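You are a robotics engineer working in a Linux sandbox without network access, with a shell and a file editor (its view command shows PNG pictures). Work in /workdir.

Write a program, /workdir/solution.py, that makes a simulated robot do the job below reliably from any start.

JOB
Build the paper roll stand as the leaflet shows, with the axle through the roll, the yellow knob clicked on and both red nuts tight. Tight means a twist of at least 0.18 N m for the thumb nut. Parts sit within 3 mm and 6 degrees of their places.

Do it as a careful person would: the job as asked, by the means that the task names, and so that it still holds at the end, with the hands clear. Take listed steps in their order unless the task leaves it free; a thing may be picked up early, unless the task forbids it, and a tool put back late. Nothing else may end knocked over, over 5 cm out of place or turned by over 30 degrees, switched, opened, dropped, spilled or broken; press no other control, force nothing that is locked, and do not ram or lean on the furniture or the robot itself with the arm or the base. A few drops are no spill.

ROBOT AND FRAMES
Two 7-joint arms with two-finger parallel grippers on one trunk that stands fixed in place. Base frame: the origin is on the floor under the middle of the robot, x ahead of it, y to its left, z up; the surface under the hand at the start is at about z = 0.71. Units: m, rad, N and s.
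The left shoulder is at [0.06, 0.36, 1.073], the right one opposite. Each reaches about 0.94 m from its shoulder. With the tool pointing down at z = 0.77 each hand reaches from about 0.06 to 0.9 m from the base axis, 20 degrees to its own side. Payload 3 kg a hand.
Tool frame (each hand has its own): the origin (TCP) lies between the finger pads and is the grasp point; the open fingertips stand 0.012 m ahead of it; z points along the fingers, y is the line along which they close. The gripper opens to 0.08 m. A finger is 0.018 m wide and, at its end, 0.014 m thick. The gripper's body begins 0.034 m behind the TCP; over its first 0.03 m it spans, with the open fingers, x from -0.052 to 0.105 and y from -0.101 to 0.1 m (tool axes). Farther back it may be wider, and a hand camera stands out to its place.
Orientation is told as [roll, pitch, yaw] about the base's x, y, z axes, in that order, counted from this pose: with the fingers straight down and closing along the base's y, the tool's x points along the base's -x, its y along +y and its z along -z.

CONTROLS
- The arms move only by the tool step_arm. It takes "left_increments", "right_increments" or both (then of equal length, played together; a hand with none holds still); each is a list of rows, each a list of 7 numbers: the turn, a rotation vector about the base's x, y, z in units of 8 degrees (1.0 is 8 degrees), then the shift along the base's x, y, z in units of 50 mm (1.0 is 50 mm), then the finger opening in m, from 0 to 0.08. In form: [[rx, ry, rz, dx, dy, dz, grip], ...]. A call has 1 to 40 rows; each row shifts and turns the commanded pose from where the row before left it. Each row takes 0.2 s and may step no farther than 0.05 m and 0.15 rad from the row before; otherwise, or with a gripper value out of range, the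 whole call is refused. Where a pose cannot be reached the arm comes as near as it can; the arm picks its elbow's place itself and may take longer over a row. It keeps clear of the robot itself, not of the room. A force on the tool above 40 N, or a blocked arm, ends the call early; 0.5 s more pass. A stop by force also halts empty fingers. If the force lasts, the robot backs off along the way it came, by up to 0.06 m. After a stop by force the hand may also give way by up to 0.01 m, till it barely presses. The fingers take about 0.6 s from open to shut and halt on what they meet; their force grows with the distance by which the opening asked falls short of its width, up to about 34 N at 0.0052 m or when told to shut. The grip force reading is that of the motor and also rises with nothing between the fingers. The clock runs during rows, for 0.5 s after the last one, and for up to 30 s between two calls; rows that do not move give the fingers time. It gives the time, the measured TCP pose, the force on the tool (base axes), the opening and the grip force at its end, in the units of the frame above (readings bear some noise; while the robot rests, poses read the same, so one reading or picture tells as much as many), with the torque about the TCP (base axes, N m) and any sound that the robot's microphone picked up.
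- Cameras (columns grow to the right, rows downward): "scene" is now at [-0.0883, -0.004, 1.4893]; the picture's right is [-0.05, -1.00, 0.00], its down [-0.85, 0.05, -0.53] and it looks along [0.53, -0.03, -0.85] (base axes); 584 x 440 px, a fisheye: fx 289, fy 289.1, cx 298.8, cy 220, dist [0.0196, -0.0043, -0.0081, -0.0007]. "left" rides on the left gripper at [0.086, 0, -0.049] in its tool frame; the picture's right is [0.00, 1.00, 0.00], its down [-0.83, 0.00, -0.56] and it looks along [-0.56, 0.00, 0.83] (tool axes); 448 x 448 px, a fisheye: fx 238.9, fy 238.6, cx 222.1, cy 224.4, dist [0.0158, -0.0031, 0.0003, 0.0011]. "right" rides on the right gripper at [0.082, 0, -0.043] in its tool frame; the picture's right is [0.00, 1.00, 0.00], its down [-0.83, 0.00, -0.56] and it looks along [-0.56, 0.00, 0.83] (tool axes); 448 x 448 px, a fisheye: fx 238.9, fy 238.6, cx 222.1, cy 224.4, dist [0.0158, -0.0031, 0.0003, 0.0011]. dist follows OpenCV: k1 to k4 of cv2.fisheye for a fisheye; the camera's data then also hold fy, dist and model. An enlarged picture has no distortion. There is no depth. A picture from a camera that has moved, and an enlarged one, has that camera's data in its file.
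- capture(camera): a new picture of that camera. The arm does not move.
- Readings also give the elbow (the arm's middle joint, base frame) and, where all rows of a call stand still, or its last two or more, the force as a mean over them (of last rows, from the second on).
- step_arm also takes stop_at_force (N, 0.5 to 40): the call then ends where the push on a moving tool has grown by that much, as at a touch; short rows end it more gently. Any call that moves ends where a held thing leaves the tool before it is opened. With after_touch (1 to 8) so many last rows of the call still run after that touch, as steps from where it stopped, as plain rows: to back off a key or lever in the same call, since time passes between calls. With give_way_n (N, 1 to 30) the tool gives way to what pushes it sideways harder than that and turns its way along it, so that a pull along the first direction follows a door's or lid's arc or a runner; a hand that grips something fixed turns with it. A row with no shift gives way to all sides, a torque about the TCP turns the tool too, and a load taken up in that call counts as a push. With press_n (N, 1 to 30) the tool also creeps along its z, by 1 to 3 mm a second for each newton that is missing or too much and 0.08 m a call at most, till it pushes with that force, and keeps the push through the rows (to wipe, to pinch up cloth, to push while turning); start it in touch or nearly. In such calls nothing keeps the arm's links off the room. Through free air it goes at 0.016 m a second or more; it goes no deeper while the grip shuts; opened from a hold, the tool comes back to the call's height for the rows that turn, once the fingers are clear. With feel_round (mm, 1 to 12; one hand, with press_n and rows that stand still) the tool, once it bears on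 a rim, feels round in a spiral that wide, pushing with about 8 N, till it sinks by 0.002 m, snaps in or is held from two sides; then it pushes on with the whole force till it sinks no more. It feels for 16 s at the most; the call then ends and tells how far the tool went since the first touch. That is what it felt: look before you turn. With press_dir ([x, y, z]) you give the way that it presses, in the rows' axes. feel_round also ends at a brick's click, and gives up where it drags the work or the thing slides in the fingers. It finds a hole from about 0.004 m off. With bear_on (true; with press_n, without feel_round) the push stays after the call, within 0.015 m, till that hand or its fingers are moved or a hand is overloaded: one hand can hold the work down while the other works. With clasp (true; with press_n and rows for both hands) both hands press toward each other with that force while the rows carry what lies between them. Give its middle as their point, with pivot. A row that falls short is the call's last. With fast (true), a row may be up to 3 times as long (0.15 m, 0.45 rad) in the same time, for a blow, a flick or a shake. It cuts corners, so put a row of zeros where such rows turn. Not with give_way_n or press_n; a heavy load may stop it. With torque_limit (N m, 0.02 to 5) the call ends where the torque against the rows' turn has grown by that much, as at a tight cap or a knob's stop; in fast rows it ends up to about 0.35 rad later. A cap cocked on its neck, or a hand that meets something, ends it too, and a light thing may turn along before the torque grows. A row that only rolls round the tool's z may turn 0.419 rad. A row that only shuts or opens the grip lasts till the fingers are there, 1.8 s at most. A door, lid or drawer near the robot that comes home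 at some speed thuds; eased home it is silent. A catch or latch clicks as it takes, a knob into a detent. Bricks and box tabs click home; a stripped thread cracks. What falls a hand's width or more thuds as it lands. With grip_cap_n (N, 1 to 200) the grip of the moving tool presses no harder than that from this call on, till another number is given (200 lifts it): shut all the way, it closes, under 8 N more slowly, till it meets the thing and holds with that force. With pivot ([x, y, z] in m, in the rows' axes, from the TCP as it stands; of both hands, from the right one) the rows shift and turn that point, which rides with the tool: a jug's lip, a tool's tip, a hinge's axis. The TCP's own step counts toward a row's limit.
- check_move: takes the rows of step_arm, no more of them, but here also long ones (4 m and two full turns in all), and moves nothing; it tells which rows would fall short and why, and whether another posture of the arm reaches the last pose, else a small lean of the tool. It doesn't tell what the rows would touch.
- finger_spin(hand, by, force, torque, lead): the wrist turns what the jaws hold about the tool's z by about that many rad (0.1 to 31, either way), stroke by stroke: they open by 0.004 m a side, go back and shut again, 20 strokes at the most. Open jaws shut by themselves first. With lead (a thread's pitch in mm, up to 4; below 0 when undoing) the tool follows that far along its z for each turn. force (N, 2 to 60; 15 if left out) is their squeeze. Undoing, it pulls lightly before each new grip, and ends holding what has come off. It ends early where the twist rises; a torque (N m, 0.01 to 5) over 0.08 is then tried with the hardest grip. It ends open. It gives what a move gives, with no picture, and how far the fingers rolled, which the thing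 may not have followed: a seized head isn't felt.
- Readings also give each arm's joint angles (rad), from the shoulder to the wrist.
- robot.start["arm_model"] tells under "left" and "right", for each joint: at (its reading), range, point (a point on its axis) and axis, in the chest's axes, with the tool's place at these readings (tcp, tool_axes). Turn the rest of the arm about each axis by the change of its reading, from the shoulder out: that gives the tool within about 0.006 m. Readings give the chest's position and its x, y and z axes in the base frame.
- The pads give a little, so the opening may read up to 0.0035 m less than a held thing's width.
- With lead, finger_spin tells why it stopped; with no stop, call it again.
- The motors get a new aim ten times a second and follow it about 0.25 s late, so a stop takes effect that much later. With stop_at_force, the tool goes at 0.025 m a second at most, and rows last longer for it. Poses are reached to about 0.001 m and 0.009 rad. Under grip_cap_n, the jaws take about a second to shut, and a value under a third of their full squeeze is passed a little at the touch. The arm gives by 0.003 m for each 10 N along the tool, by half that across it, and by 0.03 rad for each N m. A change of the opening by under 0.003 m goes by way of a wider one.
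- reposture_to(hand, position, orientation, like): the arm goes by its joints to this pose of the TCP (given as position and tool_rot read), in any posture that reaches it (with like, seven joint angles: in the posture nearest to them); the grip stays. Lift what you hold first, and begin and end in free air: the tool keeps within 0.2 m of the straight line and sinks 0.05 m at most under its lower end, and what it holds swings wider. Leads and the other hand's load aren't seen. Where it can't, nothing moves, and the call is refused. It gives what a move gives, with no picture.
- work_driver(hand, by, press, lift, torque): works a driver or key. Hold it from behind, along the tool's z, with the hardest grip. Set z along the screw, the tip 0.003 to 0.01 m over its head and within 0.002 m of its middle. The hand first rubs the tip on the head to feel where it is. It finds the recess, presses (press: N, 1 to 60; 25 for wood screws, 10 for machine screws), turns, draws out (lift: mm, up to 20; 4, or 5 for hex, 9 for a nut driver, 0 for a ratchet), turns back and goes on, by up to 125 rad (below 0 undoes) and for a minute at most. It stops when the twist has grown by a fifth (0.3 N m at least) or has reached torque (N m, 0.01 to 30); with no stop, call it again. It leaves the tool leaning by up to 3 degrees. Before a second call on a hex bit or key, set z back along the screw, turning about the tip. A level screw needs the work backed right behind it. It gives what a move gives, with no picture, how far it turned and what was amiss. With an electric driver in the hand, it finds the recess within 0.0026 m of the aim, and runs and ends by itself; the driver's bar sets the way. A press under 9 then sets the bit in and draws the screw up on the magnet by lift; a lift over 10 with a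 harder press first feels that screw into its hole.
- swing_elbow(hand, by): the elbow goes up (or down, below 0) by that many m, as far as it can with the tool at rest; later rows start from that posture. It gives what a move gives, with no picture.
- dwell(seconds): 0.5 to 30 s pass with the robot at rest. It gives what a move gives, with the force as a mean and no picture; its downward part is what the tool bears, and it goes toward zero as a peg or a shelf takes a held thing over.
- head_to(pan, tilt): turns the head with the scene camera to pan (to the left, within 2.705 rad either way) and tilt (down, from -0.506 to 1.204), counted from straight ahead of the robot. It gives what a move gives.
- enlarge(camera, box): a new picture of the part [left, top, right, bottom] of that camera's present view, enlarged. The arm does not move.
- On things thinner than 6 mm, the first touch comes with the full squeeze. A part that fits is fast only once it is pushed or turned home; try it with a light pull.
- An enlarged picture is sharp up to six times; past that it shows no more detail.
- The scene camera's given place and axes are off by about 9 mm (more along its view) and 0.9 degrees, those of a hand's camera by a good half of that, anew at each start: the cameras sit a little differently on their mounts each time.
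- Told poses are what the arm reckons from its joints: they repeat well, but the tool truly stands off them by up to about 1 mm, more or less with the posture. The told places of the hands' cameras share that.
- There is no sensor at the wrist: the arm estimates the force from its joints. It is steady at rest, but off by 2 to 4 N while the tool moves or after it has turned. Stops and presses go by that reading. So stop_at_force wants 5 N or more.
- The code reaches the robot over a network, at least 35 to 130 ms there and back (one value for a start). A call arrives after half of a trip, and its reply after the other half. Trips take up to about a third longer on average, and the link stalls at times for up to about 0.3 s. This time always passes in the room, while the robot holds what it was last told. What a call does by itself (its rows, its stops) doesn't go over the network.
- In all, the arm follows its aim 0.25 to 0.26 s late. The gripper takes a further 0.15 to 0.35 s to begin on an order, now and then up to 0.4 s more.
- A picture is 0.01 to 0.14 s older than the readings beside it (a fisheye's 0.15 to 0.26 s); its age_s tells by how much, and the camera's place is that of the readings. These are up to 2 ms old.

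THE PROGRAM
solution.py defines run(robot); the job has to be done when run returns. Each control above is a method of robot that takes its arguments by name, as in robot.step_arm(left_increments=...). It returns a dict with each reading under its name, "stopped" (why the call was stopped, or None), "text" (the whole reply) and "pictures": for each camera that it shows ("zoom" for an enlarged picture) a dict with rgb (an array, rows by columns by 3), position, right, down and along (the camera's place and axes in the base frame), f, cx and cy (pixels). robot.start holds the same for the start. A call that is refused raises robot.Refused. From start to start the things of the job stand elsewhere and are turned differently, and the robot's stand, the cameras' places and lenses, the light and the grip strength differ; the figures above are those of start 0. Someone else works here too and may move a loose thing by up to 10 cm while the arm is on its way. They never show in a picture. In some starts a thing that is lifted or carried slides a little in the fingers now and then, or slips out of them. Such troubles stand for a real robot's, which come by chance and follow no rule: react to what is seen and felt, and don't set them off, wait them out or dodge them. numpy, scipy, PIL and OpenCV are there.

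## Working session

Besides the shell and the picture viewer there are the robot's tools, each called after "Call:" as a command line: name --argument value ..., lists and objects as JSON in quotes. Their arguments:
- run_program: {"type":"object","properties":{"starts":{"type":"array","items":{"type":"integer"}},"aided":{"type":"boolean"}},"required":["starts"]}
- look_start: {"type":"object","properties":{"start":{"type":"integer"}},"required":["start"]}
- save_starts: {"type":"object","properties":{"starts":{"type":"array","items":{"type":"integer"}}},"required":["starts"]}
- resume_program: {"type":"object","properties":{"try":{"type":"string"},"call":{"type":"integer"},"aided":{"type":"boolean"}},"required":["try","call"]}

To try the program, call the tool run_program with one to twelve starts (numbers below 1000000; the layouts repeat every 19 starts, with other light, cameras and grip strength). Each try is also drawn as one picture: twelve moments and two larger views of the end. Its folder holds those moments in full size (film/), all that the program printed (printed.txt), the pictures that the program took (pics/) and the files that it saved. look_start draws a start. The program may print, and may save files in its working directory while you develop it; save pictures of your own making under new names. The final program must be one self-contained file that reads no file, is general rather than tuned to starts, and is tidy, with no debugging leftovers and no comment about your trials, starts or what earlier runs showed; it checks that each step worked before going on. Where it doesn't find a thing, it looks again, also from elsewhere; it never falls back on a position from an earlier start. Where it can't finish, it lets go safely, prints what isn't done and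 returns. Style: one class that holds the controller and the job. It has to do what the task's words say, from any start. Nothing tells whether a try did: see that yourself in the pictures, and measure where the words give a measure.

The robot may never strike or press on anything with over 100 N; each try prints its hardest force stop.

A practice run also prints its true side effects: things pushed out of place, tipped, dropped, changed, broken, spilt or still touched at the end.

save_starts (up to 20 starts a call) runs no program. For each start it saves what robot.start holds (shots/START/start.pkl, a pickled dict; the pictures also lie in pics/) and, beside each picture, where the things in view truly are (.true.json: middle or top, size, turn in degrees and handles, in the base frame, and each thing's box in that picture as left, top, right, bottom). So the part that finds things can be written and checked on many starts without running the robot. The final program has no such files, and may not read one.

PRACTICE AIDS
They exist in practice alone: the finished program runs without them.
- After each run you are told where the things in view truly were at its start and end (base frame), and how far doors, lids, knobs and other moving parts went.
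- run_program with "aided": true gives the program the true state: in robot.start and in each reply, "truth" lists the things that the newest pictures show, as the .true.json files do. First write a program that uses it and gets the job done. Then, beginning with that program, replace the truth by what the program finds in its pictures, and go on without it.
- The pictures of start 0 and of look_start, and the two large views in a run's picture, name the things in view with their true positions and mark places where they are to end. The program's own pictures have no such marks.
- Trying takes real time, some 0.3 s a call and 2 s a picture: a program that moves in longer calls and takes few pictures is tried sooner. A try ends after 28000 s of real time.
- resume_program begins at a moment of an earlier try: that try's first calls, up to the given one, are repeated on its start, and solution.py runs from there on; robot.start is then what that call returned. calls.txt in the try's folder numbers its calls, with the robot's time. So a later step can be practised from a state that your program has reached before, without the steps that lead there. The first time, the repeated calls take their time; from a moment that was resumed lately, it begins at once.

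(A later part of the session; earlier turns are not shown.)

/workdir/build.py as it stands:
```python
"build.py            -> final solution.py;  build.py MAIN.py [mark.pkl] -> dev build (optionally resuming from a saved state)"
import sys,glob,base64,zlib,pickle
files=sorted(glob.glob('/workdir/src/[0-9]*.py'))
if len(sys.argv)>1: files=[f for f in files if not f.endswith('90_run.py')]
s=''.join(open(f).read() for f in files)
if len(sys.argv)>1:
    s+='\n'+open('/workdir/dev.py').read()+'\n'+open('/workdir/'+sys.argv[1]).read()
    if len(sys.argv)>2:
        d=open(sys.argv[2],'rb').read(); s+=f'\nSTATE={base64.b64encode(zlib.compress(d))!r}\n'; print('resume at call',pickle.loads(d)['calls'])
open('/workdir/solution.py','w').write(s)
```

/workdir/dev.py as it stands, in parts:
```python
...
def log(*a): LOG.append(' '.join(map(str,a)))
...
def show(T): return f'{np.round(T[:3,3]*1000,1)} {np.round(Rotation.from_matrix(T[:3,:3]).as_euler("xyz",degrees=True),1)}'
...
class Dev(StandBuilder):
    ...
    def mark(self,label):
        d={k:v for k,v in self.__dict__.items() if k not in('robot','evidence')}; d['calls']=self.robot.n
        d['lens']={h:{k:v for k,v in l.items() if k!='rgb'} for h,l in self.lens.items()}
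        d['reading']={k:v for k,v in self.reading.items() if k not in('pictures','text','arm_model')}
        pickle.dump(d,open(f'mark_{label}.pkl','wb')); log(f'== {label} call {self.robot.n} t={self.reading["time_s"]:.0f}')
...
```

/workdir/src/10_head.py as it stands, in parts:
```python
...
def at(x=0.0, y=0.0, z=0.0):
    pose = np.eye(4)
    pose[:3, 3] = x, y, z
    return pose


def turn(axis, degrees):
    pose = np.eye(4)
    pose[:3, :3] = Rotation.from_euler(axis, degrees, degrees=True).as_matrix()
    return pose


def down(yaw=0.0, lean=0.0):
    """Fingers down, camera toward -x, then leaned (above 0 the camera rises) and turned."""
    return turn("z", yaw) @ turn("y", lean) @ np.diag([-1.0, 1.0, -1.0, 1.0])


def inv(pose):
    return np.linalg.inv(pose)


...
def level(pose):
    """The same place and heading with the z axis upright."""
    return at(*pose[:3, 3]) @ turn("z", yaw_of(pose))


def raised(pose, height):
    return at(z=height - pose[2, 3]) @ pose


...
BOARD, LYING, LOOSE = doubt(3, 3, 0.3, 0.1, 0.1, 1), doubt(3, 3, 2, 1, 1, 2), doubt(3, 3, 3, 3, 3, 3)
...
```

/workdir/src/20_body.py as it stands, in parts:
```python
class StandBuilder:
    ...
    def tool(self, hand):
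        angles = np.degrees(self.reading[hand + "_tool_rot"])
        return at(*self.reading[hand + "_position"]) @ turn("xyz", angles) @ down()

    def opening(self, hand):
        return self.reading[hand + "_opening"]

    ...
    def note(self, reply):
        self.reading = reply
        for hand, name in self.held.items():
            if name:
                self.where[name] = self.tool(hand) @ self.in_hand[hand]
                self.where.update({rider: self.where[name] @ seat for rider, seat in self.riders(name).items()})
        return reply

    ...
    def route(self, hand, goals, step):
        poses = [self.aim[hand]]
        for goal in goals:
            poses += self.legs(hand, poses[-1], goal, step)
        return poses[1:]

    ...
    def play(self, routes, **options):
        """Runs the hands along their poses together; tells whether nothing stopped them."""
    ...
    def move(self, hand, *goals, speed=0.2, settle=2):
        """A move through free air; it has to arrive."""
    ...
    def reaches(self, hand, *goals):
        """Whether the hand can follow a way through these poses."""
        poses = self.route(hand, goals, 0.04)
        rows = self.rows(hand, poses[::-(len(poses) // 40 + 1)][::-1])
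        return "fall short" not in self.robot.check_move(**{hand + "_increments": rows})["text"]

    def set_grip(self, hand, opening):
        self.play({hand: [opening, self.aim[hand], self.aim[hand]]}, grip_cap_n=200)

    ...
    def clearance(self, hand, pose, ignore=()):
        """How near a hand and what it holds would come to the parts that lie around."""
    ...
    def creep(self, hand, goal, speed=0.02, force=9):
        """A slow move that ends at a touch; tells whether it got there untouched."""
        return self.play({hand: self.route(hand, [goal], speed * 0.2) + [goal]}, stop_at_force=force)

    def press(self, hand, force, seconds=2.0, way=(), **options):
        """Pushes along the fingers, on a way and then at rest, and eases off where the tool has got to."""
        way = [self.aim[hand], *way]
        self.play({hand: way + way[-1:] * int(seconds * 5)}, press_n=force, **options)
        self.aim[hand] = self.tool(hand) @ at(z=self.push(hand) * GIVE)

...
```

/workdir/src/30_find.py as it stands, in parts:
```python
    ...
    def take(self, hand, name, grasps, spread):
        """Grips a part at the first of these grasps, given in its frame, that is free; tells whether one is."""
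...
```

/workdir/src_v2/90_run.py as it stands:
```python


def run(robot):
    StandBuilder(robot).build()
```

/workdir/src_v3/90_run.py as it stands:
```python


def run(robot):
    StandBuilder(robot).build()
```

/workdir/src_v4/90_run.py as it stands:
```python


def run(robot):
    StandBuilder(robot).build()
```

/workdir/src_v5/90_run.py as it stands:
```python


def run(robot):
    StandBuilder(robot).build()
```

```bash
cd /workdir && cat > t_pry.py <<'EOF'
def main(s):
    h='right'
    def st(tag):
        r=s.reading; p=s.robot.capture(camera=h)
        log(tag,round(s.tool(h)[2,3]*1000,1),'F',np.array(r[h+'_contact_force']),'T',np.array(r[h+'_wrist_torque']),'o',s.opening(h),'L',round(s.tool('left')[2,3]*1000,1),np.array(r['left_contact_force']),r.get('heard'),[(t['centre'],t['tilt'],t['yaw']) for t in p.get('truth',[]) if 'knob' in t['name'] or 'small' in t['name']])
    tray=s.where['small tray']; k=s.where['knob']=raised(level(s.where['knob']),0.7145)
    grasps=[inv(k)@at(*k[:3,3])@at(z=0.015)@down(y,l) for l in (-20,-15,-10) for y in (86,100,70)]
    assert s.take(h,'knob',grasps,LYING); st('taken'); log(show(s.tool(h)),s.reading['right_joint angles'],s.reading['right_elbow'])
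    s.set_grip('left',0.0)
    K=s.where['knob'][:3,3]
    poses=[at(K[0]+dx,K[1]+dy,0.714+0.016)@down(yaw,lean) for dx,dy in ((.045,.035),(.045,.05),(.025,.065),(.05,.06),(.025,.08),(.025,.1),(.025,.12)) for yaw,lean in ((-94,-20),(-110,-20),(-75,-20))]
    log([round(s.clearance('left',p,['small tray','fork1','fork2'])*1000) for p in poses])
    for p in poses:
        if s.clearance('left',p,['small tray','fork1','fork2'])>-0.008 and s.reaches('left',at(0,.1,.12)@p,at(0,.01,.03)@p,at(z=-.012)@p): break
    else: raise RuntimeError('no pose')
    log('press at',show(p),K)
    s.move('left',at(0,.1,.12)@p,at(0,.01,.03)@p,at(z=.004)@p); s.creep('left',at(z=-.008)@p,0.005,8); st('touch')
    s.mark('touch')
    s.play({'left':[at(z=-0.004)@s.aim['left']]*3}); st('pressed')
    for i in range(10):
        s.play({h:[at(z=0.0015)@s.aim[h]]*3}); st(f'pull {i}')
        if s.reading['left_contact_force'][2]>28 or s.reading['right_contact_force'][2]<-22: break
    for ang in [8]*3+[-8]*6+[8]*3:
        g=at(*K)@turn('z',ang)@at(*-K)@s.aim[h]
        s.play({h:[g]*3}); st(f'twist {ang}')
    s.robot.capture(camera='scene')
EOF
python3 build.py t_pry.py runs/033_start18/mark_1.pkl
```

```text
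resume at call 49
```

Call:
resume_program --try "033_start18" --call 49 --aided true

```text
start 18: the program ran to its end; ended at 94 s after 1 calls; force stops 0; side effects: none; picture: runs/038_start18/film.png
truly, at the start (base frame, m): roll stand board middle [0.405, -0.039, 0.731], turned 87.0 degrees; forked side piece middle [0.471, -0.302, 0.72], turned 9.0 degrees; forked side piece middle [0.468, -0.392, 0.72], turned 10.0 degrees; wooden axle middle [0.39, 0.349, 0.729], turned 171.0 degrees; drawing paper roll middle [0.457, 0.339, 0.742], turned 171.0 degrees; pen ledge middle [0.547, 0.325, 0.729], turned -99.0 degrees; paper clamp bar middle [0.341, 0.357, 0.726], turned -99.0 degrees; thumb nut middle [0.263, 0.028, 0.718], turned 34.0 degrees; thumb nut middle [0.281, -0.305, 0.718], turned 98.0 degrees; axle knob middle [0.32, -0.38, 0.725], turned 176.0 degrees; small black parts tray middle [0.431, -0.344, 0.715], turned -94.0 degrees; pine green marker cap middle [0.737, -0.341, 0.826], turned -74.0 degrees; salmon marker cap middle [0.749, -0.33, 0.829], turned -101.0 degrees; emerald green marker cap middle [0.683, -0.197, 0.716], turned -77.0 degrees; lilac marker cap middle [0.735, -0.381, 0.82], turned 26.0 degrees; yellow marker cap middle [0.762, -0.322, 0.825], turned -96.0 degrees
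truly, at the end (base frame, m): roll stand board middle [0.405, -0.039, 0.731], turned 87.0 degrees; forked side piece middle [0.471, -0.302, 0.72], turned 9.0 degrees; forked side piece middle [0.468, -0.392, 0.72], turned 10.0 degrees; wooden axle middle [0.39, 0.349, 0.729], turned 171.0 degrees; drawing paper roll middle [0.457, 0.339, 0.742], turned 171.0 degrees; pen ledge middle [0.547, 0.325, 0.729], turned -99.0 degrees; paper clamp bar middle [0.341, 0.357, 0.726], turned -99.0 degrees; thumb nut middle [0.263, 0.028, 0.718], turned 34.0 degrees; thumb nut middle [0.281, -0.305, 0.718], turned 98.0 degrees; axle knob middle [0.32, -0.38, 0.725], turned 176.0 degrees; small black parts tray middle [0.431, -0.344, 0.715], turned -94.0 degrees; large black parts tray middle [0.463, 0.338, 0.719], turned -99.0 degrees
Traceback (most recent call last):
  File "solution.py", line 1791, in run
    try: main(s)
         ~~~~^^^
  File "solution.py", line 1802, in main
    assert s.take(h,'knob',grasps,LYING); st('taken'); log(show(s.tool(h)),s.reading['right_joint angles'],s.reading['right_elbow'])
           ~~~~~~^^^^^^^^^^^^^^^^^^^^^^^
AssertionError
```

```bash
cd /workdir && python3 - <<'EOF'
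s=open('t_pry.py').read()
s=s.replace("    assert s.take(h,'knob',grasps,LYING);","    s.where['small tray']=at(z=-0.006)@tray\n    assert s.take(h,'knob',grasps,LYING); s.where['small tray']=tray;")
open('t_pry.py','w').write(s)
EOF
python3 build.py t_pry.py runs/033_start18/mark_1.pkl
```

```text
resume at call 49
```

Call:
resume_program --try "033_start18" --call 49 --aided true

```text
start 18: the program ran to its end; ended at 148 s after 67 calls; force stops 0; side effects: roll small tray is still touched; roll knob is still touched; picture: runs/039_start18/film.png
truly, at the start (base frame, m): roll stand board middle [0.405, -0.039, 0.731], turned 87.0 degrees; forked side piece middle [0.471, -0.302, 0.72], turned 9.0 degrees; forked side piece middle [0.468, -0.392, 0.72], turned 10.0 degrees; wooden axle middle [0.39, 0.349, 0.729], turned 171.0 degrees; drawing paper roll middle [0.457, 0.339, 0.742], turned 171.0 degrees; pen ledge middle [0.547, 0.325, 0.729], turned -99.0 degrees; paper clamp bar middle [0.341, 0.357, 0.726], turned -99.0 degrees; thumb nut middle [0.263, 0.028, 0.718], turned 34.0 degrees; thumb nut middle [0.281, -0.305, 0.718], turned 98.0 degrees; axle knob middle [0.32, -0.38, 0.725], turned 176.0 degrees; small black parts tray middle [0.431, -0.344, 0.715], turned -94.0 degrees; pine green marker cap middle [0.737, -0.341, 0.826], turned -74.0 degrees; salmon marker cap middle [0.749, -0.33, 0.829], turned -101.0 degrees; emerald green marker cap middle [0.683, -0.197, 0.716], turned -77.0 degrees; lilac marker cap middle [0.735, -0.381, 0.82], turned 26.0 degrees; yellow marker cap middle [0.762, -0.322, 0.825], turned -96.0 degrees
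truly, at the end (base frame, m): roll stand board middle [0.405, -0.039, 0.731], turned 87.0 degrees; forked side piece middle [0.473, -0.304, 0.723], turned -95.0 degrees; forked side piece middle [0.47, -0.394, 0.727], turned -95.0 degrees; wooden axle middle [0.39, 0.349, 0.729], turned 171.0 degrees; drawing paper roll middle [0.457, 0.339, 0.742], turned 171.0 degrees; pen ledge middle [0.547, 0.325, 0.729], turned -99.0 degrees; paper clamp bar middle [0.341, 0.357, 0.726], turned -99.0 degrees; thumb nut middle [0.263, 0.028, 0.718], turned 34.0 degrees; thumb nut middle [0.281, -0.305, 0.718], turned 98.0 degrees; axle knob middle [0.321, -0.381, 0.733], turned 175.0 degrees; small black parts tray middle [0.433, -0.346, 0.72], turned -95.0 degrees; emerald green marker cap middle [0.683, -0.197, 0.716], turned -77.0 degrees; emerald green marker middle [0.695, -0.251, 0.716], turned -79.0 degrees; rose pink marker middle [0.708, -0.243, 0.716], turned -77.0 degrees; rose pink marker cap middle [0.697, -0.189, 0.716], turned -79.0 degrees; peach marker cap middle [0.714, -0.208, 0.716], turned -77.0 degrees
```

```bash
cd /workdir; cut -c1-260 runs/039_start18/log.txt | tail -50
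```

```text
 meas 1-1 #54 knob 0.83 [0.3 1.4 1.7] [-0.4  0.4 -0. ]
 meas 2-2 #56 knob 0.83 [0.  0.1 0.1] [ 0.1 -0.1  0. ]
 #58 t=106 step_arm {'stop_at_force': 9} r [ 320.9 -378.8  731. ] F[ 0.  -2.9  0.3] T[0.37 0.11 0.14] o38.6 
taken 731.1 F [-0.9 -3.2  0.3] T [0.34 0.14 0.13] o 0.0269 L 1061.1 [-0.5  0.7 -1.4] None [([0.321, -0.38, 0.725], 0, 176.0), ([0.432, -0.344, 0.715], 0, -94.0)]
[ 320.7 -378.9  731.1] [180.    9.7 -79.7] [0.527, 0.407, -0.361, 2.796, 1.691, 0.312, -3.255] [0.244, -0.287, 1.3331]
[-30, -30, -29, -16, -16, -14, -16, -15, -7, -7, -7, -5, -7, -5, -3, -5, -5, -5, -4, -5, -5]
 #62 check: left hand  (row 25: the arm would meet the other arm; short by 0.032 m and 0.0 rad; no clear posture reaches the last pose from here; it does with the tool turne
 #63 check: left hand  (row 24: the arm would meet the other arm; short by 0.021 m and 0.0 rad; no clear posture reaches the last pose from here; it does with the tool turne
 #64 check: left hand  (row 23: the arm would meet the other arm; short by 0.016 m and 0.0 rad; no clear posture reaches the last pose from here; it does with the tool turne
 #65 check: left hand  (row 24: the arm would meet the other arm; short by 0.02 m and 0.0 rad; no clear posture reaches the last pose from here; it does with the tool turned
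press at [ 345.1 -299.4  730. ] [180.  20.  86.] [ 0.32 -0.38  0.72]
 #68 t=119 step_arm {'stop_at_force': 8} l [ 345.4 -298.9  728.8] F[-0.5 -1.   0.1] T[-0.03  0.01  0.11] o0.0 stopped in row 12 (left hand): the force on the tool changed by as much as was asked; the commanded pose now lies on the row's line, as far along as t
touch 731.2 F [-1.1 -0.8 -1.1] T [-0.01 -0.05  0.06] o 0.0269 L 728.8 [-0.5 -1.   0.1] None [([0.321, -0.38, 0.726], 0, 176.0), ([0.432, -0.344, 0.715], 0, -94.0)]
== touch call 69 t=119
pressed 731.0 F [-1.  -1.2 -0.5] T [-0.05 -0.17  0.05] o 0.0269 L 728.6 [-1.8  2.1  7.5] None [([0.321, -0.38, 0.725], 0, 176.0), ([0.432, -0.344, 0.715], 0, -94.0)]
pull 0 731.0 F [-0.8 -2.  -3.6] T [ 0.   -0.15  0.08] o 0.0269 L 728.6 [-1.6  2.   7.7] None [([0.321, -0.38, 0.725], 0, 176.0), ([0.432, -0.344, 0.715], 0, -94.0)]
pull 1 732.5 F [ 0.9 -2.3 -5.2] T [0.1  0.13 0.06] o 0.0269 L 729.3 [-1.4  2.7  8.1] None [([0.321, -0.38, 0.727], 1, 176.0), ([0.433, -0.344, 0.717], 1, -94.0)]
pull 2 733.8 F [ 0.2 -2.  -6.7] T [0.13 0.13 0.08] o 0.0269 L 729.7 [-1.9  2.8  7.6] None [([0.321, -0.38, 0.728], 1, 176.0), ([0.433, -0.344, 0.717], 1, -94.0)]
pull 3 735.0 F [ 0.6 -1.7 -7.3] T [0.21 0.04 0.07] o 0.0269 L 730.2 [-0.9  3.   9. ] None [([0.321, -0.38, 0.73], 1, 176.0), ([0.433, -0.344, 0.718], 2, -94.0)]
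pull 4 736.4 F [ 0.8 -1.6 -7.6] T [ 0.13  0.01 -0.04] o 0.0269 L 731.0 [-1.4  3.9 10.7] None [([0.321, -0.38, 0.731], 2, 176.0), ([0.433, -0.344, 0.719], 2, -94.0)]
pull 5 737.5 F [ 1.2 -2.1 -7.8] T [ 0.15 -0.02 -0.07] o 0.0269 L 731.4 [-1.9  4.  11.5] None [([0.321, -0.38, 0.732], 2, 176.0), ([0.433, -0.344, 0.72], 2, -94.0)]
pull 6 739.4 F [ 2.5 -2.3 -8.2] T [ 0.07 -0.04 -0.21] o 0.0269 L 731.9 [-2.5  3.4 12.8] None [([0.321, -0.38, 0.734], 3, 176.0), ([0.433, -0.344, 0.721], 3, -94.0)]
pull 7 740.8 F [ 1.9 -3.4 -7.9] T [ 0.1  -0.04 -0.05] o 0.0269 L 732.8 [-2.1  2.7 12.8] None [([0.321, -0.38, 0.735], 3, 176.0), ([0.433, -0.345, 0.722], 4, -94.0)]
pull 8 741.6 F [ 1.2 -2.2 -8.3] T [ 0.08 -0.02  0.02] o 0.0269 L 733.1 [-2.   2.8 13.4] None [([0.321, -0.38, 0.736], 3, 176.0), ([0.433, -0.345, 0.723], 4, -94.0)]
pull 9 743.4 F [ 1.7 -1.7 -9.5] T [ 0.02 -0.03 -0.04] o 0.0269 L 733.6 [-2.4  4.5 15.8] None [([0.322, -0.38, 0.738], 4, 176.0), ([0.433, -0.344, 0.724], 5, -94.0)]
twist 8 743.9 F [ 2.8 -3.2 -9.6] T [ 0.22  0.01 -0.18] o 0.0269 L 733.6 [-2.8  3.9 15.4] None [([0.322, -0.38, 0.738], 4, 176.0), ([0.433, -0.344, 0.724], 5, -94.0)]
 #94 t=135 step_arm {} r [ 321.5 -378.5  744. ] F[  3.4  -1.9 -10. ] T[ 0.14  0.03 -0.25] o27.0 right hand out of reach, approached as far as the arm can: row 1 (row 1: the arm would meet the other arm; short by 0.0 m and 0.105 rad)
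twist 8 744.0 F [  3.4  -1.9 -10. ] T [ 0.14  0.03 -0.25] o 0.027 L 733.6 [-2.6  4.  15.4] None [([0.322, -0.38, 0.738], 4, 176.0), ([0.433, -0.345, 0.724], 5, -94.0)]
 #96 t=136 step_arm {} r [ 321.5 -378.5  744. ] F[ 3.2 -1.9 -9.9] T[ 0.14  0.02 -0.23] o27.0 right hand out of reach, approached as far as the arm can: row 1 (row 1: the arm would meet the other arm; short by 0.0 m and 0.14 rad)
twist 8 744.0 F [ 3.2 -1.9 -9.9] T [ 0.14  0.02 -0.23] o 0.027 L 733.6 [-2.7  3.8 15.5] None [([0.322, -0.38, 0.738], 4, 176.0), ([0.433, -0.345, 0.724], 5, -94.0)]
twist -8 743.9 F [ 0.4  0.7 -8.8] T [-0.11 -0.04  0.29] o 0.0269 L 733.2 [-2.1  3.6 14.8] None [([0.322, -0.38, 0.737], 3, 176.0), ([0.433, -0.345, 0.723], 4, -94.0)]
twist -8 743.8 F [ 0.1 -2.1 -8.8] T [-0.05  0.06  0.12] o 0.0272 L 732.8 [-1.7  2.8 13.8] None [([0.321, -0.38, 0.736], 3, 176.0), ([0.433, -0.345, 0.723], 4, -94.0)]
twist -8 744.1 F [-0.3  0.2 -9.1] T [ 0.33  0.02 -0.05] o 0.0274 L 732.5 [-2.6  2.3 12.4] None [([0.321, -0.381, 0.735], 3, 175.0), ([0.433, -0.346, 0.722], 4, -95.0)]
twist -8 743.9 F [ 1.5 -3.6 -6.9] T [ 0.11 -0.07  0.21] o 0.0272 L 732.1 [-2.   2.3 12.7] None [([0.321, -0.381, 0.734], 2, 175.0), ([0.432, -0.346, 0.721], 3, -95.0)]
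twist -8 744.1 F [-1.   1.8 -7.3] T [-0.1  -0.08  0.2 ] o 0.027 L 732.0 [-2.6  1.1 12.6] None [([0.32, -0.381, 0.734], 2, 175.0), ([0.432, -0.347, 0.721], 3, -95.0)]
twist -8 744.4 F [-0.8  0.1 -7.4] T [ 0.08 -0.36  0.17] o 0.0269 L 732.0 [-2.6  1.2 12.4] None [([0.32, -0.381, 0.734], 2, 175.0), ([0.432, -0.347, 0.721], 3, -95.0)]
twist 8 744.3 F [ 2.9 -2.1 -6.7] T [ 0.06  0.06 -0.16] o 0.0269 L 731.9 [-2.7  1.  11.5] None [([0.321, -0.381, 0.734], 2, 175.0), ([0.432, -0.347, 0.721], 3, -95.0)]
twist 8 744.5 F [ 1.2 -1.  -6.6] T [ 0.07 -0.02 -0.33] o 0.0272 L 731.7 [-3.2  0.9 11.7] None [([0.321, -0.381, 0.734], 2, 175.0), ([0.432, -0.347, 0.721], 3, -95.0)]
twist 8 744.8 F [ 1.7 -0.7 -6. ] T [-0.07  0.01 -0.05] o 0.0273 L 731.5 [-2.6  0.6 12. ] None [([0.321, -0.381, 0.733], 1, 175.0), ([0.433, -0.346, 0.72], 3, -95.0)]
```

```bash
cd /workdir && cat > t_pry2.py <<'EOF'
def main(s):
    h='right'
    def st(tag):
        r=s.reading; p=s.robot.capture(camera=h)
        log(tag,round(s.tool(h)[2,3]*1000,1),'F',np.array(r[h+'_contact_force']),'T',np.array(r[h+'_wrist_torque']),'o',s.opening(h),'L',round(s.tool('left')[2,3]*1000,1),np.array(r['left_contact_force']),r.get('heard'),*[(round(t['centre'][0]*1000),round(t['centre'][2]*1000),t['tilt'],t['yaw']) for t in p.get('truth',[]) if 'knob' in t['name'] or 'small' in t['name']])
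    K=s.where['knob'][:3,3]
    for i in range(8):
        s.play({'left':[at(z=-0.003)@s.aim['left']]*3}); st('pressed')
        if s.reading['left_contact_force'][2]>26: break
    for i in range(8):
        s.play({h:[at(z=0.0015)@s.aim[h]]*3}); st(f'pull {i}')
        if s.reading['left_contact_force'][2]>32 or s.reading['right_contact_force'][2]<-25: break
    s.note(s.robot.dwell(seconds=10)); st('dwelt')
    base=s.aim[h]
    for dx in (0.004,-0.004,0.008,-0.008,0):
        s.play({h:[at(dx)@base]*3}); st(f'shift {dx}')
    for axis in 'yx':
      for ang in (5,10,5,0,-5,-10,-5,0):
        g=at(*K)@turn(axis,ang)@at(*-K)@base
        s.play({h:[g]*3}); st(f'tilt {axis} {ang}')
EOF
python3 build.py t_pry2.py runs/039_start18/mark_touch.pkl
```

```text
resume at call 69
```

Call:
resume_program --try "039_start18" --call 69 --aided true

```text
start 18: the program ran to its end; ended at 174 s after 70 calls; force stops 0; side effects: roll small tray is still touched; roll knob is still touched; picture: runs/040_start18/film.png
truly, at the start (base frame, m): roll stand board middle [0.405, -0.039, 0.731], turned 87.0 degrees; forked side piece middle [0.471, -0.302, 0.72], turned 9.0 degrees; forked side piece middle [0.468, -0.392, 0.72], turned 10.0 degrees; wooden axle middle [0.39, 0.349, 0.729], turned 171.0 degrees; drawing paper roll middle [0.457, 0.339, 0.742], turned 171.0 degrees; pen ledge middle [0.547, 0.325, 0.729], turned -99.0 degrees; paper clamp bar middle [0.341, 0.357, 0.726], turned -99.0 degrees; thumb nut middle [0.263, 0.028, 0.718], turned 34.0 degrees; thumb nut middle [0.281, -0.305, 0.718], turned 98.0 degrees; axle knob middle [0.32, -0.38, 0.725], turned 176.0 degrees; small black parts tray middle [0.431, -0.344, 0.715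], turned -94.0 degrees; pine green marker cap middle [0.737, -0.341, 0.826], turned -74.0 degrees; salmon marker cap middle [0.749, -0.33, 0.829], turned -101.0 degrees; emerald green marker cap middle [0.683, -0.197, 0.716], turned -77.0 degrees; lilac marker cap middle [0.735, -0.381, 0.82], turned 26.0 degrees; yellow marker cap middle [0.762, -0.322, 0.825], turned -96.0 degrees
truly, at the end (base frame, m): roll stand board middle [0.405, -0.039, 0.731], turned 87.0 degrees; forked side piece middle [0.474, -0.312, 0.72], turned -96.0 degrees; forked side piece middle [0.468, -0.402, 0.721], turned -96.0 degrees; wooden axle middle [0.39, 0.349, 0.729], turned 171.0 degrees; drawing paper roll middle [0.457, 0.339, 0.742], turned 171.0 degrees; pen ledge middle [0.547, 0.325, 0.729], turned -99.0 degrees; paper clamp bar middle [0.341, 0.357, 0.726], turned -99.0 degrees; thumb nut middle [0.263, 0.028, 0.718], turned 34.0 degrees; thumb nut middle [0.281, -0.305, 0.718], turned 98.0 degrees; axle knob middle [0.32, -0.384, 0.729], turned 174.0 degrees; small black parts tray middle [0.433, -0.353, 0.717], turned -96.0 degrees; emerald green marker cap middle [0.683, -0.197, 0.716], turned -77.0 degrees; emerald green marker middle [0.695, -0.251, 0.716], turned -79.0 degrees; rose pink marker middle [0.708, -0.243, 0.716], turned -77.0 degrees; rose pink marker cap middle [0.697, -0.189, 0.716], turned -79.0 degrees; peach marker cap middle [0.714, -0.208, 0.716], turned -77.0 degrees
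```

```bash
cd /workdir; cut -c1-200 runs/040_start18/log.txt | tail -50
```

```text
pressed 730.9 F [-1.1 -1.4 -0.5] T [-0.03 -0.2   0.06] o 0.0269 L 728.8 [-1.4  0.9  5.3] None (321, 725, 0, 176.0) (432, 715, 0, -94.0)
pressed 730.9 F [-0.6 -2.1 -0.6] T [ 0.02 -0.19  0.08] o 0.0269 L 728.8 [-2.4  3.8 11.1] None (321, 725, 0, 176.0) (432, 715, 0, -94.0)
pressed 730.9 F [ 0.1 -2.5 -0.7] T [ 0.05 -0.12  0.05] o 0.0269 L 728.8 [-3.6  6.6 16.7] None (321, 725, 0, 176.0) (432, 715, 0, -94.0)
pressed 730.9 F [ 0.3 -2.9 -0.5] T [ 0.05 -0.12  0.07] o 0.0269 L 728.8 [-5.4  9.  21.7] None (321, 725, 0, 176.0) (432, 715, 0, -94.0)
pressed 730.9 F [ 0.8 -3.1 -0.4] T [ 0.06 -0.15  0.08] o 0.0269 L 728.8 [-6.2 11.1 27.5] None (321, 725, 0, 176.0) (432, 715, 0, -94.0)
pull 0 730.9 F [ 0.9 -3.3 -3.5] T [ 0.08 -0.16  0.04] o 0.0269 L 728.8 [-6.3 11.3 27.7] None (321, 725, 0, 176.0) (432, 715, 0, -94.0)
pull 1 731.0 F [  1.8  -4.  -10.8] T [ 0.09 -0.18  0.05] o 0.0269 L 728.8 [-6.2 11.  28.3] None (321, 726, 0, 176.0) (432, 715, 0, -94.0)
pull 2 731.6 F [  1.9  -4.7 -12.3] T [ 0.07 -0.21 -0.01] o 0.0269 L 729.0 [-6.6 10.7 28.2] None (321, 726, 0, 176.0) (433, 716, 0, -94.0)
pull 3 733.0 F [  1.8  -4.2 -14.1] T [ 0.06 -0.19  0.  ] o 0.0269 L 729.4 [-5.8 10.6 28. ] None (321, 727, 1, 176.0) (433, 717, 1, -94.0)
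pull 4 734.3 F [  2.1  -3.9 -14.7] T [ 0.03 -0.14  0.06] o 0.0269 L 729.8 [-5.8 10.7 29. ] None (322, 729, 1, 176.0) (433, 718, 1, -94.0)
pull 5 735.9 F [  2.6  -3.8 -15.3] T [-0.03 -0.15  0.02] o 0.0269 L 730.2 [-6.2 11.7 30.6] None (322, 730, 2, 176.0) (433, 718, 2, -94.0)
pull 6 737.4 F [  5.4  -4.1 -16.5] T [ 0.06 -0.09 -0.02] o 0.0269 L 731.1 [-6.6 12.4 31.5] None (321, 732, 2, 176.0) (433, 719, 2, -94.0)
pull 7 738.3 F [  3.7  -4.2 -17.1] T [ 0.11 -0.12  0.04] o 0.0269 L 731.4 [-7.2 13.  32.6] None (321, 733, 3, 176.0) (433, 720, 3, -94.0)
 #96 t=146 dwell {'seconds': 10} 
dwelt 738.4 F [  3.3  -4.1 -16.9] T [ 0.13 -0.15  0.03] o 0.0269 L 731.2 [-7.9 13.  31.8] None (321, 733, 3, 176.0) (433, 720, 2, -94.0)
shift 0.004 738.6 F [ -3.6  -4.8 -15.3] T [ 0.07 -0.01  0.2 ] o 0.0269 L 731.0 [-5.   9.8 30.9] None (323, 733, 3, 176.0) (434, 720, 2, -94.0)
shift -0.004 739.6 F [  8.3  -6.  -15.6] T [0.16 0.18 0.01] o 0.0269 L 731.4 [-6.7 10.1 31.1] None (319, 733, 3, 175.0) (431, 720, 3, -96.0)
shift 0.008 739.3 F [ -4.8  -5.9 -14.1] T [0.01 0.22 0.24] o 0.0272 L 730.9 [-0.7  7.2 29.4] None (326, 732, 2, 177.0) (437, 719, 2, -93.0)
shift -0.008 739.6 F [ 10.1  -6.1 -14.3] T [-0.1   0.13 -0.19] o 0.0269 L 730.6 [-8.   7.  29.7] None (316, 732, 3, 173.0) (429, 719, 2, -97.0)
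shift 0 739.2 F [ -2.2  -3.8 -13.5] T [-0.07  0.09  0.19] o 0.0269 L 730.6 [-5.2  5.8 28. ] None (319, 731, 2, 174.0) (432, 719, 2, -96.0)
tilt y 5 739.8 F [ -3.   -6.4 -13.5] T [ 0.04 -0.29 -0.01] o 0.0269 L 730.5 [-4.5  5.2 28.3] None (321, 731, 3, 174.0) (433, 718, 2, -96.0)
tilt y 10 740.2 F [ -4.5  -8.  -11.6] T [ 0.39 -0.47  0.04] o 0.0272 L 730.4 [-1.9  4.3 26.3] None (322, 731, 4, 174.0) (433, 718, 1, -95.0)
tilt y 5 739.7 F [  0.7  -8.9 -12.2] T [0.37 0.   0.29] o 0.0272 L 730.1 [-1.8  2.9 26. ] None (322, 730, 2, 175.0) (434, 718, 1, -95.0)
tilt y 0 739.6 F [  2.3  -8.1 -13.2] T [0.05 0.01 0.17] o 0.0269 L 729.5 [-1.   2.2 26.1] None (321, 730, 3, 175.0) (433, 717, 1, -95.0)
tilt y -5 739.2 F [  3.6  -8.2 -12.7] T [ 0.26 -0.1   0.11] o 0.027 L 729.0 [-2.3  2.1 26.4] None (319, 728, 3, 174.0) (432, 716, 0, -96.0)
 #118 t=162 step_arm {} r [ 317.3 -379.5  739.3] F[ 1.1 -1.1  1.1] T[0.11 0.18 0.17] o27.2 the left forearm leant on something, up to 41 N hardest press of base, trunk or arm so far: 33 N stops so far
tilt y -10 739.3 F [ 1.1 -1.1  1.1] T [0.11 0.18 0.17] o 0.0272 L 728.7 [0.  1.9 2.5] None (319, 727, 3, 174.0) (432, 715, 0, -96.0)
tilt y -5 742.8 F [ 0.5 -1.6 -2.9] T [ 0.03 -0.11  0.05] o 0.0272 L 729.7 [-0.2  0.9  2.6] None (319, 730, 2, 173.0) (431, 717, 1, -97.0)
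tilt y 0 742.7 F [-2.4 -1.2 -2.4] T [-0.1  -0.08  0.07] o 0.027 L 729.8 [ 2.4 -0.3  2.1] None (320, 730, 3, 174.0) (432, 717, 1, -96.0)
tilt x 5 742.1 F [ 0.   0.7 -3.2] T [0.09 0.   0.27] o 0.027 L 729.5 [ 2.7 -1.9  1.3] None (320, 729, 2, 174.0) (433, 716, 1, -96.0)
tilt x 10 742.3 F [ 0.1  1.9 -2.4] T [-0.11  0.02  0.  ] o 0.027 L 729.2 [ 0.5 -0.8  1.1] None (320, 729, 2, 174.0) (433, 716, 0, -96.0)
tilt x 5 742.7 F [ 0.2 -4.1 -2.9] T [ 0.13 -0.11 -0.15] o 0.027 L 729.4 [-0.9  1.1  3.4] None (320, 729, 2, 174.0) (433, 717, 1, -96.0)
tilt x 0 743.1 F [ 2.  -5.2 -2.3] T [ 0.18 -0.05 -0.12] o 0.027 L 729.5 [0.3 1.8 3.9] None (320, 730, 2, 174.0) (433, 717, 1, -96.0)
 #132 t=170 step_arm {} r [ 319.9 -379.9  742.7] F[ 1.1 -5.3 -2.8] T[ 0.29 -0.03 -0.22] o27.0 right hand out of reach, approached as far as the arm can: row 1 (row 1: the arm would meet the other arm;
tilt x -5 742.7 F [ 1.1 -5.3 -2.8] T [ 0.29 -0.03 -0.22] o 0.027 L 729.4 [0.6 2.1 3.9] None (320, 729, 2, 174.0) (433, 717, 1, -96.0)
 #134 t=171 step_arm {} r [ 319.9 -379.9  742.6] F[ 1.2 -5.4 -2.9] T[ 0.26 -0.02 -0.18] o27.0 right hand out of reach, approached as far as the arm can: row 1 (row 1: the arm would meet the other arm;
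tilt x -10 742.6 F [ 1.2 -5.4 -2.9] T [ 0.26 -0.02 -0.18] o 0.027 L 729.3 [0.4 2.3 3.3] None (320, 729, 2, 174.0) (433, 717, 1, -96.0)
tilt x -5 742.5 F [-0.2  0.6 -3.7] T [ 0.11 -0.01  0.05] o 0.0269 L 729.2 [ 0.5 -1.2  2.7] None (320, 729, 2, 174.0) (433, 716, 1, -96.0)
tilt x 0 742.8 F [-1.3  1.3 -3.8] T [0.24 0.09 0.01] o 0.0269 L 729.4 [ 1.  -2.3  3.9] None (320, 729, 2, 174.0) (433, 717, 1, -96.0)
```

```bash
cd /workdir && cat > t_pry2.py <<'EOF'
def main(s):
    h='right'
    def st(tag):
        r=s.reading; p=s.robot.capture(camera=h)
        log(tag,round(s.tool(h)[2,3]*1000,1),'F',np.array(r[h+'_contact_force']),'o',s.opening(h),'L',round(s.tool('left')[2,3]*1000,1),np.array(r['left_contact_force']),r.get('heard'),*[(round(t['centre'][1]*1000),round(t['centre'][2]*1000),t['tilt'],t['yaw']) for t in p.get('truth',[]) if 'knob' in t['name'] or 'small' in t['name']])
    K=s.where['knob'][:3,3]
    s.play({'left':s.route('left',[at(0,0.002,-0.014)@s.aim['left']],0.004)+[at(0,0.002,-0.014)@s.aim['left']]}); st('pressed')
    base=at(z=0.006)@s.aim[h]
    s.play({h:s.route(h,[base],0.002)+[base]}); st('pulled')
    for i in range(14):
        if s.reading['right_contact_force'][2]>-15 and s.reading['left_contact_force'][2]<33: base=at(z=0.0015)@base
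        way=[at(*K)@turn('y',ang)@at(*-K)@base for ang in (6,12,12,6,0,-5,-5,0)]
        s.play({h:way*2}); st(f'cycle {i}')
        if s.reading['right_contact_force'][2]>-4: break
EOF
python3 build.py t_pry2.py runs/039_start18/mark_touch.pkl
```

```text
resume at call 69
```

Call:
resume_program --try "039_start18" --call 69 --aided true

```text
start 18: the program ran to its end; ended at 124 s after 6 calls; force stops 1, the hardest at 40 N; side effects: roll knob is still touched; picture: runs/041_start18/film.png
truly, at the start (base frame, m): roll stand board middle [0.405, -0.039, 0.731], turned 87.0 degrees; forked side piece middle [0.471, -0.302, 0.72], turned 9.0 degrees; forked side piece middle [0.468, -0.392, 0.72], turned 10.0 degrees; wooden axle middle [0.39, 0.349, 0.729], turned 171.0 degrees; drawing paper roll middle [0.457, 0.339, 0.742], turned 171.0 degrees; pen ledge middle [0.547, 0.325, 0.729], turned -99.0 degrees; paper clamp bar middle [0.341, 0.357, 0.726], turned -99.0 degrees; thumb nut middle [0.263, 0.028, 0.718], turned 34.0 degrees; thumb nut middle [0.281, -0.305, 0.718], turned 98.0 degrees; axle knob middle [0.32, -0.38, 0.725], turned 176.0 degrees; small black parts tray middle [0.431, -0.344, 0.715], turned -94.0 degrees; pine green marker cap middle [0.737, -0.341, 0.826], turned -74.0 degrees; salmon marker cap middle [0.749, -0.33, 0.829], turned -101.0 degrees; emerald green marker cap middle [0.683, -0.197, 0.716], turned -77.0 degrees; lilac marker cap middle [0.735, -0.381, 0.82], turned 26.0 degrees; yellow marker cap middle [0.762, -0.322, 0.825], turned -96.0 degrees
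truly, at the end (base frame, m): roll stand board middle [0.405, -0.039, 0.731], turned 87.0 degrees; forked side piece middle [0.473, -0.3, 0.72], turned -170.0 degrees; forked side piece middle [0.471, -0.39, 0.72], turned -170.0 degrees; pen ledge middle [0.547, 0.325, 0.729], turned -99.0 degrees; paper clamp bar middle [0.341, 0.357, 0.726], turned -99.0 degrees; thumb nut middle [0.263, 0.028, 0.718], turned 34.0 degrees; thumb nut middle [0.281, -0.305, 0.718], turned 98.0 degrees; axle knob middle [0.323, -0.38, 0.726], turned 176.0 degrees; small black parts tray middle [0.434, -0.343, 0.716], turned -94.0 degrees; emerald green marker middle [0.695, -0.251, 0.716], turned -79.0 degrees; rose pink marker middle [0.708, -0.243, 0.716], turned -77.0 degrees; peach marker middle [0.725, -0.261, 0.716], turned -79.0 degrees; cornflower blue marker middle [0.738, -0.256, 0.716], turned -149.0 degrees; mauve marker middle [0.75, -0.249, 0.716], turned -146.0 degrees; grey marker middle [0.761, -0.259, 0.721], turned 104.0 degrees; pen cup middle [0.768, -0.361, 0.759], turned 90.0 degrees
```

```bash
cd /workdir; cut -c1-220 runs/041_start18/log.txt | tail -50
```

```text
pressed 730.9 F [ 0.4 -2.5 -0.6] o 0.0269 L 728.7 [-6.5  4.9 24.9] None (-380, 725, 0, 176.0) (-344, 715, 0, -94.0)
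pulled 733.6 F [  1.1  -2.6 -14.6] o 0.0269 L 729.6 [-5.7  6.5 26.1] None (-380, 728, 1, 176.0) (-344, 717, 1, -94.0)
 #74 t=124 step_arm {} r [ 323.7 -378.7  735. ] F[ 1.  -1.3 -3. ] T[ 0.27  0.01 -0.04] o27.7 the left wrist leant on something, up to 28 N stops so far: 1, the hardest at 40 N stopped in row 3 (left hand): the force on t
cycle 0 735.0 F [ 1.  -1.3 -3. ] o 0.0277 L 729.0 [ 0.2 -0.8  1.5] None (-379, 726, 1, 176.0) (-342, 716, 0, -94.0)
```

```bash
cd /workdir && cat > t_pry.py <<'EOF'
def main(s):
    h='right'
    def st(tag):
        r=s.reading; p=s.robot.capture(camera=h)
        log(tag,round(s.tool(h)[2,3]*1000,1),'F',np.array(r[h+'_contact_force']),'T',np.array(r[h+'_wrist_torque']),'o',s.opening(h),'L',round(s.tool('left')[2,3]*1000,1),np.array(r['left_contact_force']),r.get('heard'),*[(round(t['centre'][1]*1000),round(t['centre'][2]*1000),t['tilt'],t['yaw']) for t in p.get('truth',[]) if 'knob' in t['name'] or 'small' in t['name']])
    tray=s.where['small tray']; k=s.where['knob']=raised(level(s.where['knob']),0.7145)
    grasps=[inv(k)@at(*k[:3,3])@at(z=0.0205)@down(y,l) for l in (0,) for y in (-4,10,176)]
    s.where['small tray']=at(z=-0.006)@tray
    assert s.take(h,'knob',grasps,LYING); s.where['small tray']=tray; st('taken'); log(show(s.tool(h)),s.reading['right_joint angles'],s.reading['right_elbow'])
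    s.mark('taken')
    K=s.where['knob'][:3,3]
    for ang in (4,8,12,16,12,8,4,0,-4,-8,-12,-8,-4,0):
        g=at(*K)@turn('x',ang)@at(*-K)@(base:=s.aim[h] if ang==4 and 'base' not in dir() else base)
        s.play({h:[g]*3}); st(f'tilt {ang}')
EOF
python3 build.py t_pry.py runs/033_start18/mark_1.pkl
```

```text
resume at call 49
```

Call:
resume_program --try "033_start18" --call 49 --aided true

```text
start 18: the program ran to its end; ended at 126 s after 40 calls; force stops 0; side effects: roll knob is still touched; picture: runs/042_start18/film.png
truly, at the start (base frame, m): roll stand board middle [0.405, -0.039, 0.731], turned 87.0 degrees; forked side piece middle [0.471, -0.302, 0.72], turned 9.0 degrees; forked side piece middle [0.468, -0.392, 0.72], turned 10.0 degrees; wooden axle middle [0.39, 0.349, 0.729], turned 171.0 degrees; drawing paper roll middle [0.457, 0.339, 0.742], turned 171.0 degrees; pen ledge middle [0.547, 0.325, 0.729], turned -99.0 degrees; paper clamp bar middle [0.341, 0.357, 0.726], turned -99.0 degrees; thumb nut middle [0.263, 0.028, 0.718], turned 34.0 degrees; thumb nut middle [0.281, -0.305, 0.718], turned 98.0 degrees; axle knob middle [0.32, -0.38, 0.725], turned 176.0 degrees; small black parts tray middle [0.431, -0.344, 0.715], turned -94.0 degrees; pine green marker cap middle [0.737, -0.341, 0.826], turned -74.0 degrees; salmon marker cap middle [0.749, -0.33, 0.829], turned -101.0 degrees; emerald green marker cap middle [0.683, -0.197, 0.716], turned -77.0 degrees; lilac marker cap middle [0.735, -0.381, 0.82], turned 26.0 degrees; yellow marker cap middle [0.762, -0.322, 0.825], turned -96.0 degrees
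truly, at the end (base frame, m): roll stand board middle [0.405, -0.039, 0.731], turned 87.0 degrees; forked side piece middle [0.471, -0.302, 0.72], turned 33.0 degrees; forked side piece middle [0.468, -0.392, 0.72], turned 33.0 degrees; wooden axle middle [0.39, 0.349, 0.729], turned 171.0 degrees; drawing paper roll middle [0.457, 0.339, 0.742], turned 171.0 degrees; pen ledge middle [0.547, 0.325, 0.729], turned -99.0 degrees; paper clamp bar middle [0.341, 0.357, 0.726], turned -99.0 degrees; thumb nut middle [0.263, 0.028, 0.718], turned 34.0 degrees; thumb nut middle [0.281, -0.305, 0.718], turned 98.0 degrees; axle knob middle [0.32, -0.38, 0.726], turned 176.0 degrees; small black parts tray middle [0.432, -0.344, 0.715], turned -94.0 degrees; emerald green marker middle [0.695, -0.251, 0.716], turned -79.0 degrees; emerald green marker cap middle [0.683, -0.197, 0.716], turned -77.0 degrees; rose pink marker middle [0.708, -0.243, 0.716], turned -77.0 degrees; peach marker middle [0.725, -0.261, 0.716], turned -79.0 degrees; lilac marker cap middle [0.735, -0.381, 0.82], turned 26.0 degrees
```

```bash
cd /workdir; cut -c1-220 runs/042_start18/log.txt | tail -50
```

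```text
 meas 1-1 #54 knob 0.85 [-0.2  0.3  2. ] [0.  0.2 0. ]
 meas 2-2 #57 knob 0.86 [-0.1 -0.  -0.1] [0.  0.1 0. ]
 #59 t=106 step_arm {'stop_at_force': 9} r [ 320.2 -380.3  737.4] F[-0.1 -0.6 -0.7] T[-0.02  0.1   0.12] o38.6 
taken 737.3 F [ 0.   0.2 -0.5] T [-0.05  0.11  0.06] o 0.0272 L 1061.1 [ 0.6  0.3 -1.2] None (-380, 725, 0, 176.0) (-344, 715, 0, -94.0)
[ 320.2 -380.2  737.3] [179.7   0.  176.2] [-1.672, -0.801, 2.161, 2.847, 1.866, 0.677, -1.208] [0.154, -0.109, 1.2601]
== taken call 61 t=108
tilt 4 737.4 F [-1.4 -0.5 -1.3] T [-0.1  -0.01  0.11] o 0.0274 L 1061.1 [ 0.5  0.  -0.1] None (-381, 726, 1, 176.0) (-345, 716, 1, -94.0)
tilt 8 737.7 F [0.2 1.1 0.5] T [-0.23 -0.02  0.14] o 0.0274 L 1061.1 [-0.3 -1.6 -0.6] None (-382, 727, 2, 176.0) (-345, 718, 1, -94.0)
tilt 12 738.4 F [-1.2  3.3  6.1] T [-0.52 -0.05  0.1 ] o 0.0279 L 1061.0 [ 1.4 -0.9 -0.2] None (-382, 728, 4, 176.0) (-346, 720, 2, -94.0)
tilt 16 739.9 F [-2.1  4.4 10.6] T [-0.85 -0.23  0.17] o 0.028 L 1061.0 [ 1.3 -0.6 -1.2] None (-383, 729, 6, 176.0) (-347, 722, 3, -94.0)
tilt 12 737.8 F [0.5 0.3 0.6] T [-0.45 -0.16  0.33] o 0.0279 L 1061.0 [ 1.8 -0.3 -0.9] None (-383, 727, 4, 176.0) (-346, 717, 1, -94.0)
tilt 8 737.6 F [ 0.2  2.4 -0.7] T [-0.06 -0.11  0.21] o 0.0274 L 1061.0 [0.8 0.5 0.5] None (-381, 726, 3, 176.0) (-345, 715, 0, -94.0)
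tilt 4 737.8 F [-1.2 -0.3 -0.5] T [ 0.01 -0.15  0.06] o 0.0273 L 1061.0 [1.3 0.7 0. ] None (-381, 726, 3, 175.0) (-345, 715, 0, -95.0)
tilt 0 737.9 F [-1.2 -0.3 -1.8] T [ 0.03 -0.12  0.17] o 0.0273 L 1061.0 [ 0.  -0.2 -0.5] None (-380, 726, 2, 175.0) (-345, 716, 0, -95.0)
tilt -4 737.0 F [-2.6 -0.8 -0.1] T [ 0.27 -0.38  0.23] o 0.0274 L 1061.0 [ 0.6 -0.8 -0.2] None (-379, 726, 2, 175.0) (-344, 716, 0, -95.0)
tilt -8 737.3 F [-1.2 -2.2 -1.5] T [ 0.37 -0.17  0.23] o 0.0279 L 1061.0 [ 1.5 -0.9 -0.2] None (-379, 727, 1, 175.0) (-344, 716, 0, -95.0)
tilt -12 738.0 F [-0.3 -2.9  0.9] T [0.77 0.09 0.03] o 0.0281 L 1061.1 [ 1.2  0.3 -1. ] None (-378, 726, 0, 175.0) (-343, 716, 0, -95.0)
tilt -8 737.8 F [0.5 0.2 0.5] T [0.12 0.13 0.14] o 0.0277 L 1061.0 [ 0.3 -0.4 -1.3] None (-379, 726, 0, 175.0) (-344, 715, 0, -95.0)
tilt -4 738.1 F [0.5 0.4 3.4] T [-0.02 -0.01  0.21] o 0.0274 L 1061.1 [ 1.1 -0.4 -0.2] None (-380, 726, 1, 175.0) (-344, 715, 0, -95.0)
tilt 0 738.0 F [0.4 2.  2.3] T [-0.12 -0.07  0.09] o 0.0272 L 1061.0 [ 1.3 -0.3  0.6] None (-380, 726, 1, 176.0) (-344, 715, 0, -94.0)
```

```bash
cd /workdir && cat > t_pry2.py <<'EOF'
def main(s):
    h='right'
    def st(tag):
        r=s.reading; p=s.robot.capture(camera=h)
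        log(tag,round(s.tool(h)[2,3]*1000,1),'F',np.array(r[h+'_contact_force']),'T',np.array(r[h+'_wrist_torque']),'o',s.opening(h),'L',round(s.tool('left')[2,3]*1000,1),np.array(r['left_contact_force']),r.get('heard'),*[(round(t['centre'][1]*1000),round(t['centre'][2]*1000),t['tilt'],t['yaw']) for t in p.get('truth',[]) if 'knob' in t['name'] or 'small' in t['name']])
    K=s.where['knob'][:3,3]; grip=s.aim[h]
    s.note(s.robot.swing_elbow(hand=h,by=0.2)); log(s.reading['text'][-200:],s.reading['right_joint angles'],s.reading['right_elbow']); st('swung')
    s.set_grip('left',0.0)
    poses=[at(K[0]+dx,K[1]+dy,0.714+0.016)@down(yaw,lean) for dx,dy in ((.065,.07),(.065,.09),(.075,.07),(.075,.09),(.075,.11)) for yaw,lean in ((176,-18),(200,-18))]
    log([round(s.clearance('left',p,['small tray','fork1','fork2'])*1000) for p in poses])
    for p in poses:
        if s.clearance('left',p,['small tray','fork1','fork2'])>-0.008 and s.reaches('left',at(.03,.1,.15)@p,at(.03,.01,.05)@p,at(z=-.012)@p): break
    else: raise RuntimeError('no pose')
    log('press at',show(p),K)
    s.move('left',at(.03,.1,.15)@p,at(.03,.01,.05)@p,at(z=.004)@p); s.creep('left',at(z=-.008)@p,0.005,8); st('touch')
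    s.mark('touch')
    s.press('left',22,2,bear_on=True); st('pressed')
    base=at(z=0.004)@s.aim[h]
    s.play({h:s.route(h,[base],0.002)+[base]}); st('pulled')
    for i in range(12):
        if s.reading['right_contact_force'][2]>-10: base=at(z=0.001)@base
        way=[at(*K)@turn('x',ang)@at(*-K)@base for ang in (7,13,13,7,0,-7,-13,-13,-7,0)]
        ok=s.play({h:way}); st(f'cycle {i}')
        if s.reading['right_contact_force'][2]>-2 or not ok: break
EOF
python3 build.py t_pry2.py runs/042_start18/mark_taken.pkl
```

```text
resume at call 61
```

Call:
resume_program --try "042_start18" --call 61 --aided true

```text
start 18: the program ran to its end; ended at 113 s after 10 calls; force stops 0; side effects: roll knob is still touched; picture: runs/043_start18/film.png
truly, at the start (base frame, m): roll stand board middle [0.405, -0.039, 0.731], turned 87.0 degrees; forked side piece middle [0.471, -0.302, 0.72], turned 9.0 degrees; forked side piece middle [0.468, -0.392, 0.72], turned 10.0 degrees; wooden axle middle [0.39, 0.349, 0.729], turned 171.0 degrees; drawing paper roll middle [0.457, 0.339, 0.742], turned 171.0 degrees; pen ledge middle [0.547, 0.325, 0.729], turned -99.0 degrees; paper clamp bar middle [0.341, 0.357, 0.726], turned -99.0 degrees; thumb nut middle [0.263, 0.028, 0.718], turned 34.0 degrees; thumb nut middle [0.281, -0.305, 0.718], turned 98.0 degrees; axle knob middle [0.32, -0.38, 0.725], turned 176.0 degrees; small black parts tray middle [0.431, -0.344, 0.715], turned -94.0 degrees; pine green marker cap middle [0.737, -0.341, 0.826], turned -74.0 degrees; salmon marker cap middle [0.749, -0.33, 0.829], turned -101.0 degrees; emerald green marker cap middle [0.683, -0.197, 0.716], turned -77.0 degrees; lilac marker cap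 middle [0.735, -0.381, 0.82], turned 26.0 degrees; yellow marker cap middle [0.762, -0.322, 0.825], turned -96.0 degrees
truly, at the end (base frame, m): roll stand board middle [0.405, -0.039, 0.731], turned 87.0 degrees; forked side piece middle [0.471, -0.302, 0.72], turned -179.0 degrees; forked side piece middle [0.468, -0.392, 0.72], turned -179.0 degrees; wooden axle middle [0.39, 0.349, 0.729], turned 171.0 degrees; drawing paper roll middle [0.457, 0.339, 0.742], turned 171.0 degrees; pen ledge middle [0.547, 0.325, 0.729], turned -99.0 degrees; paper clamp bar middle [0.341, 0.357, 0.726], turned -99.0 degrees; thumb nut middle [0.263, 0.028, 0.718], turned 34.0 degrees; thumb nut middle [0.281, -0.305, 0.718], turned 98.0 degrees; axle knob middle [0.32, -0.38, 0.725], turned 176.0 degrees; small black parts tray middle [0.431, -0.344, 0.715], turned -94.0 degrees; emerald green marker middle [0.695, -0.251, 0.716], turned -79.0 degrees; emerald green marker cap middle [0.683, -0.197, 0.716], turned -77.0 degrees; rose pink marker middle [0.708, -0.243, 0.716], turned -77.0 degrees; peach marker middle [0.725, -0.261, 0.716], turned -79.0 degrees; lilac marker cap middle [0.735, -0.381, 0.82], turned 26.0 degrees
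Traceback (most recent call last):
  File "solution.py", line 1791, in run
    try: main(s)
         ~~~~^^^
  File "solution.py", line 1807, in main
    else: raise RuntimeError('no pose')
          ^^^^^^^^^^^^^^^^^^^^^^^^^^^^^
RuntimeError: no pose
```

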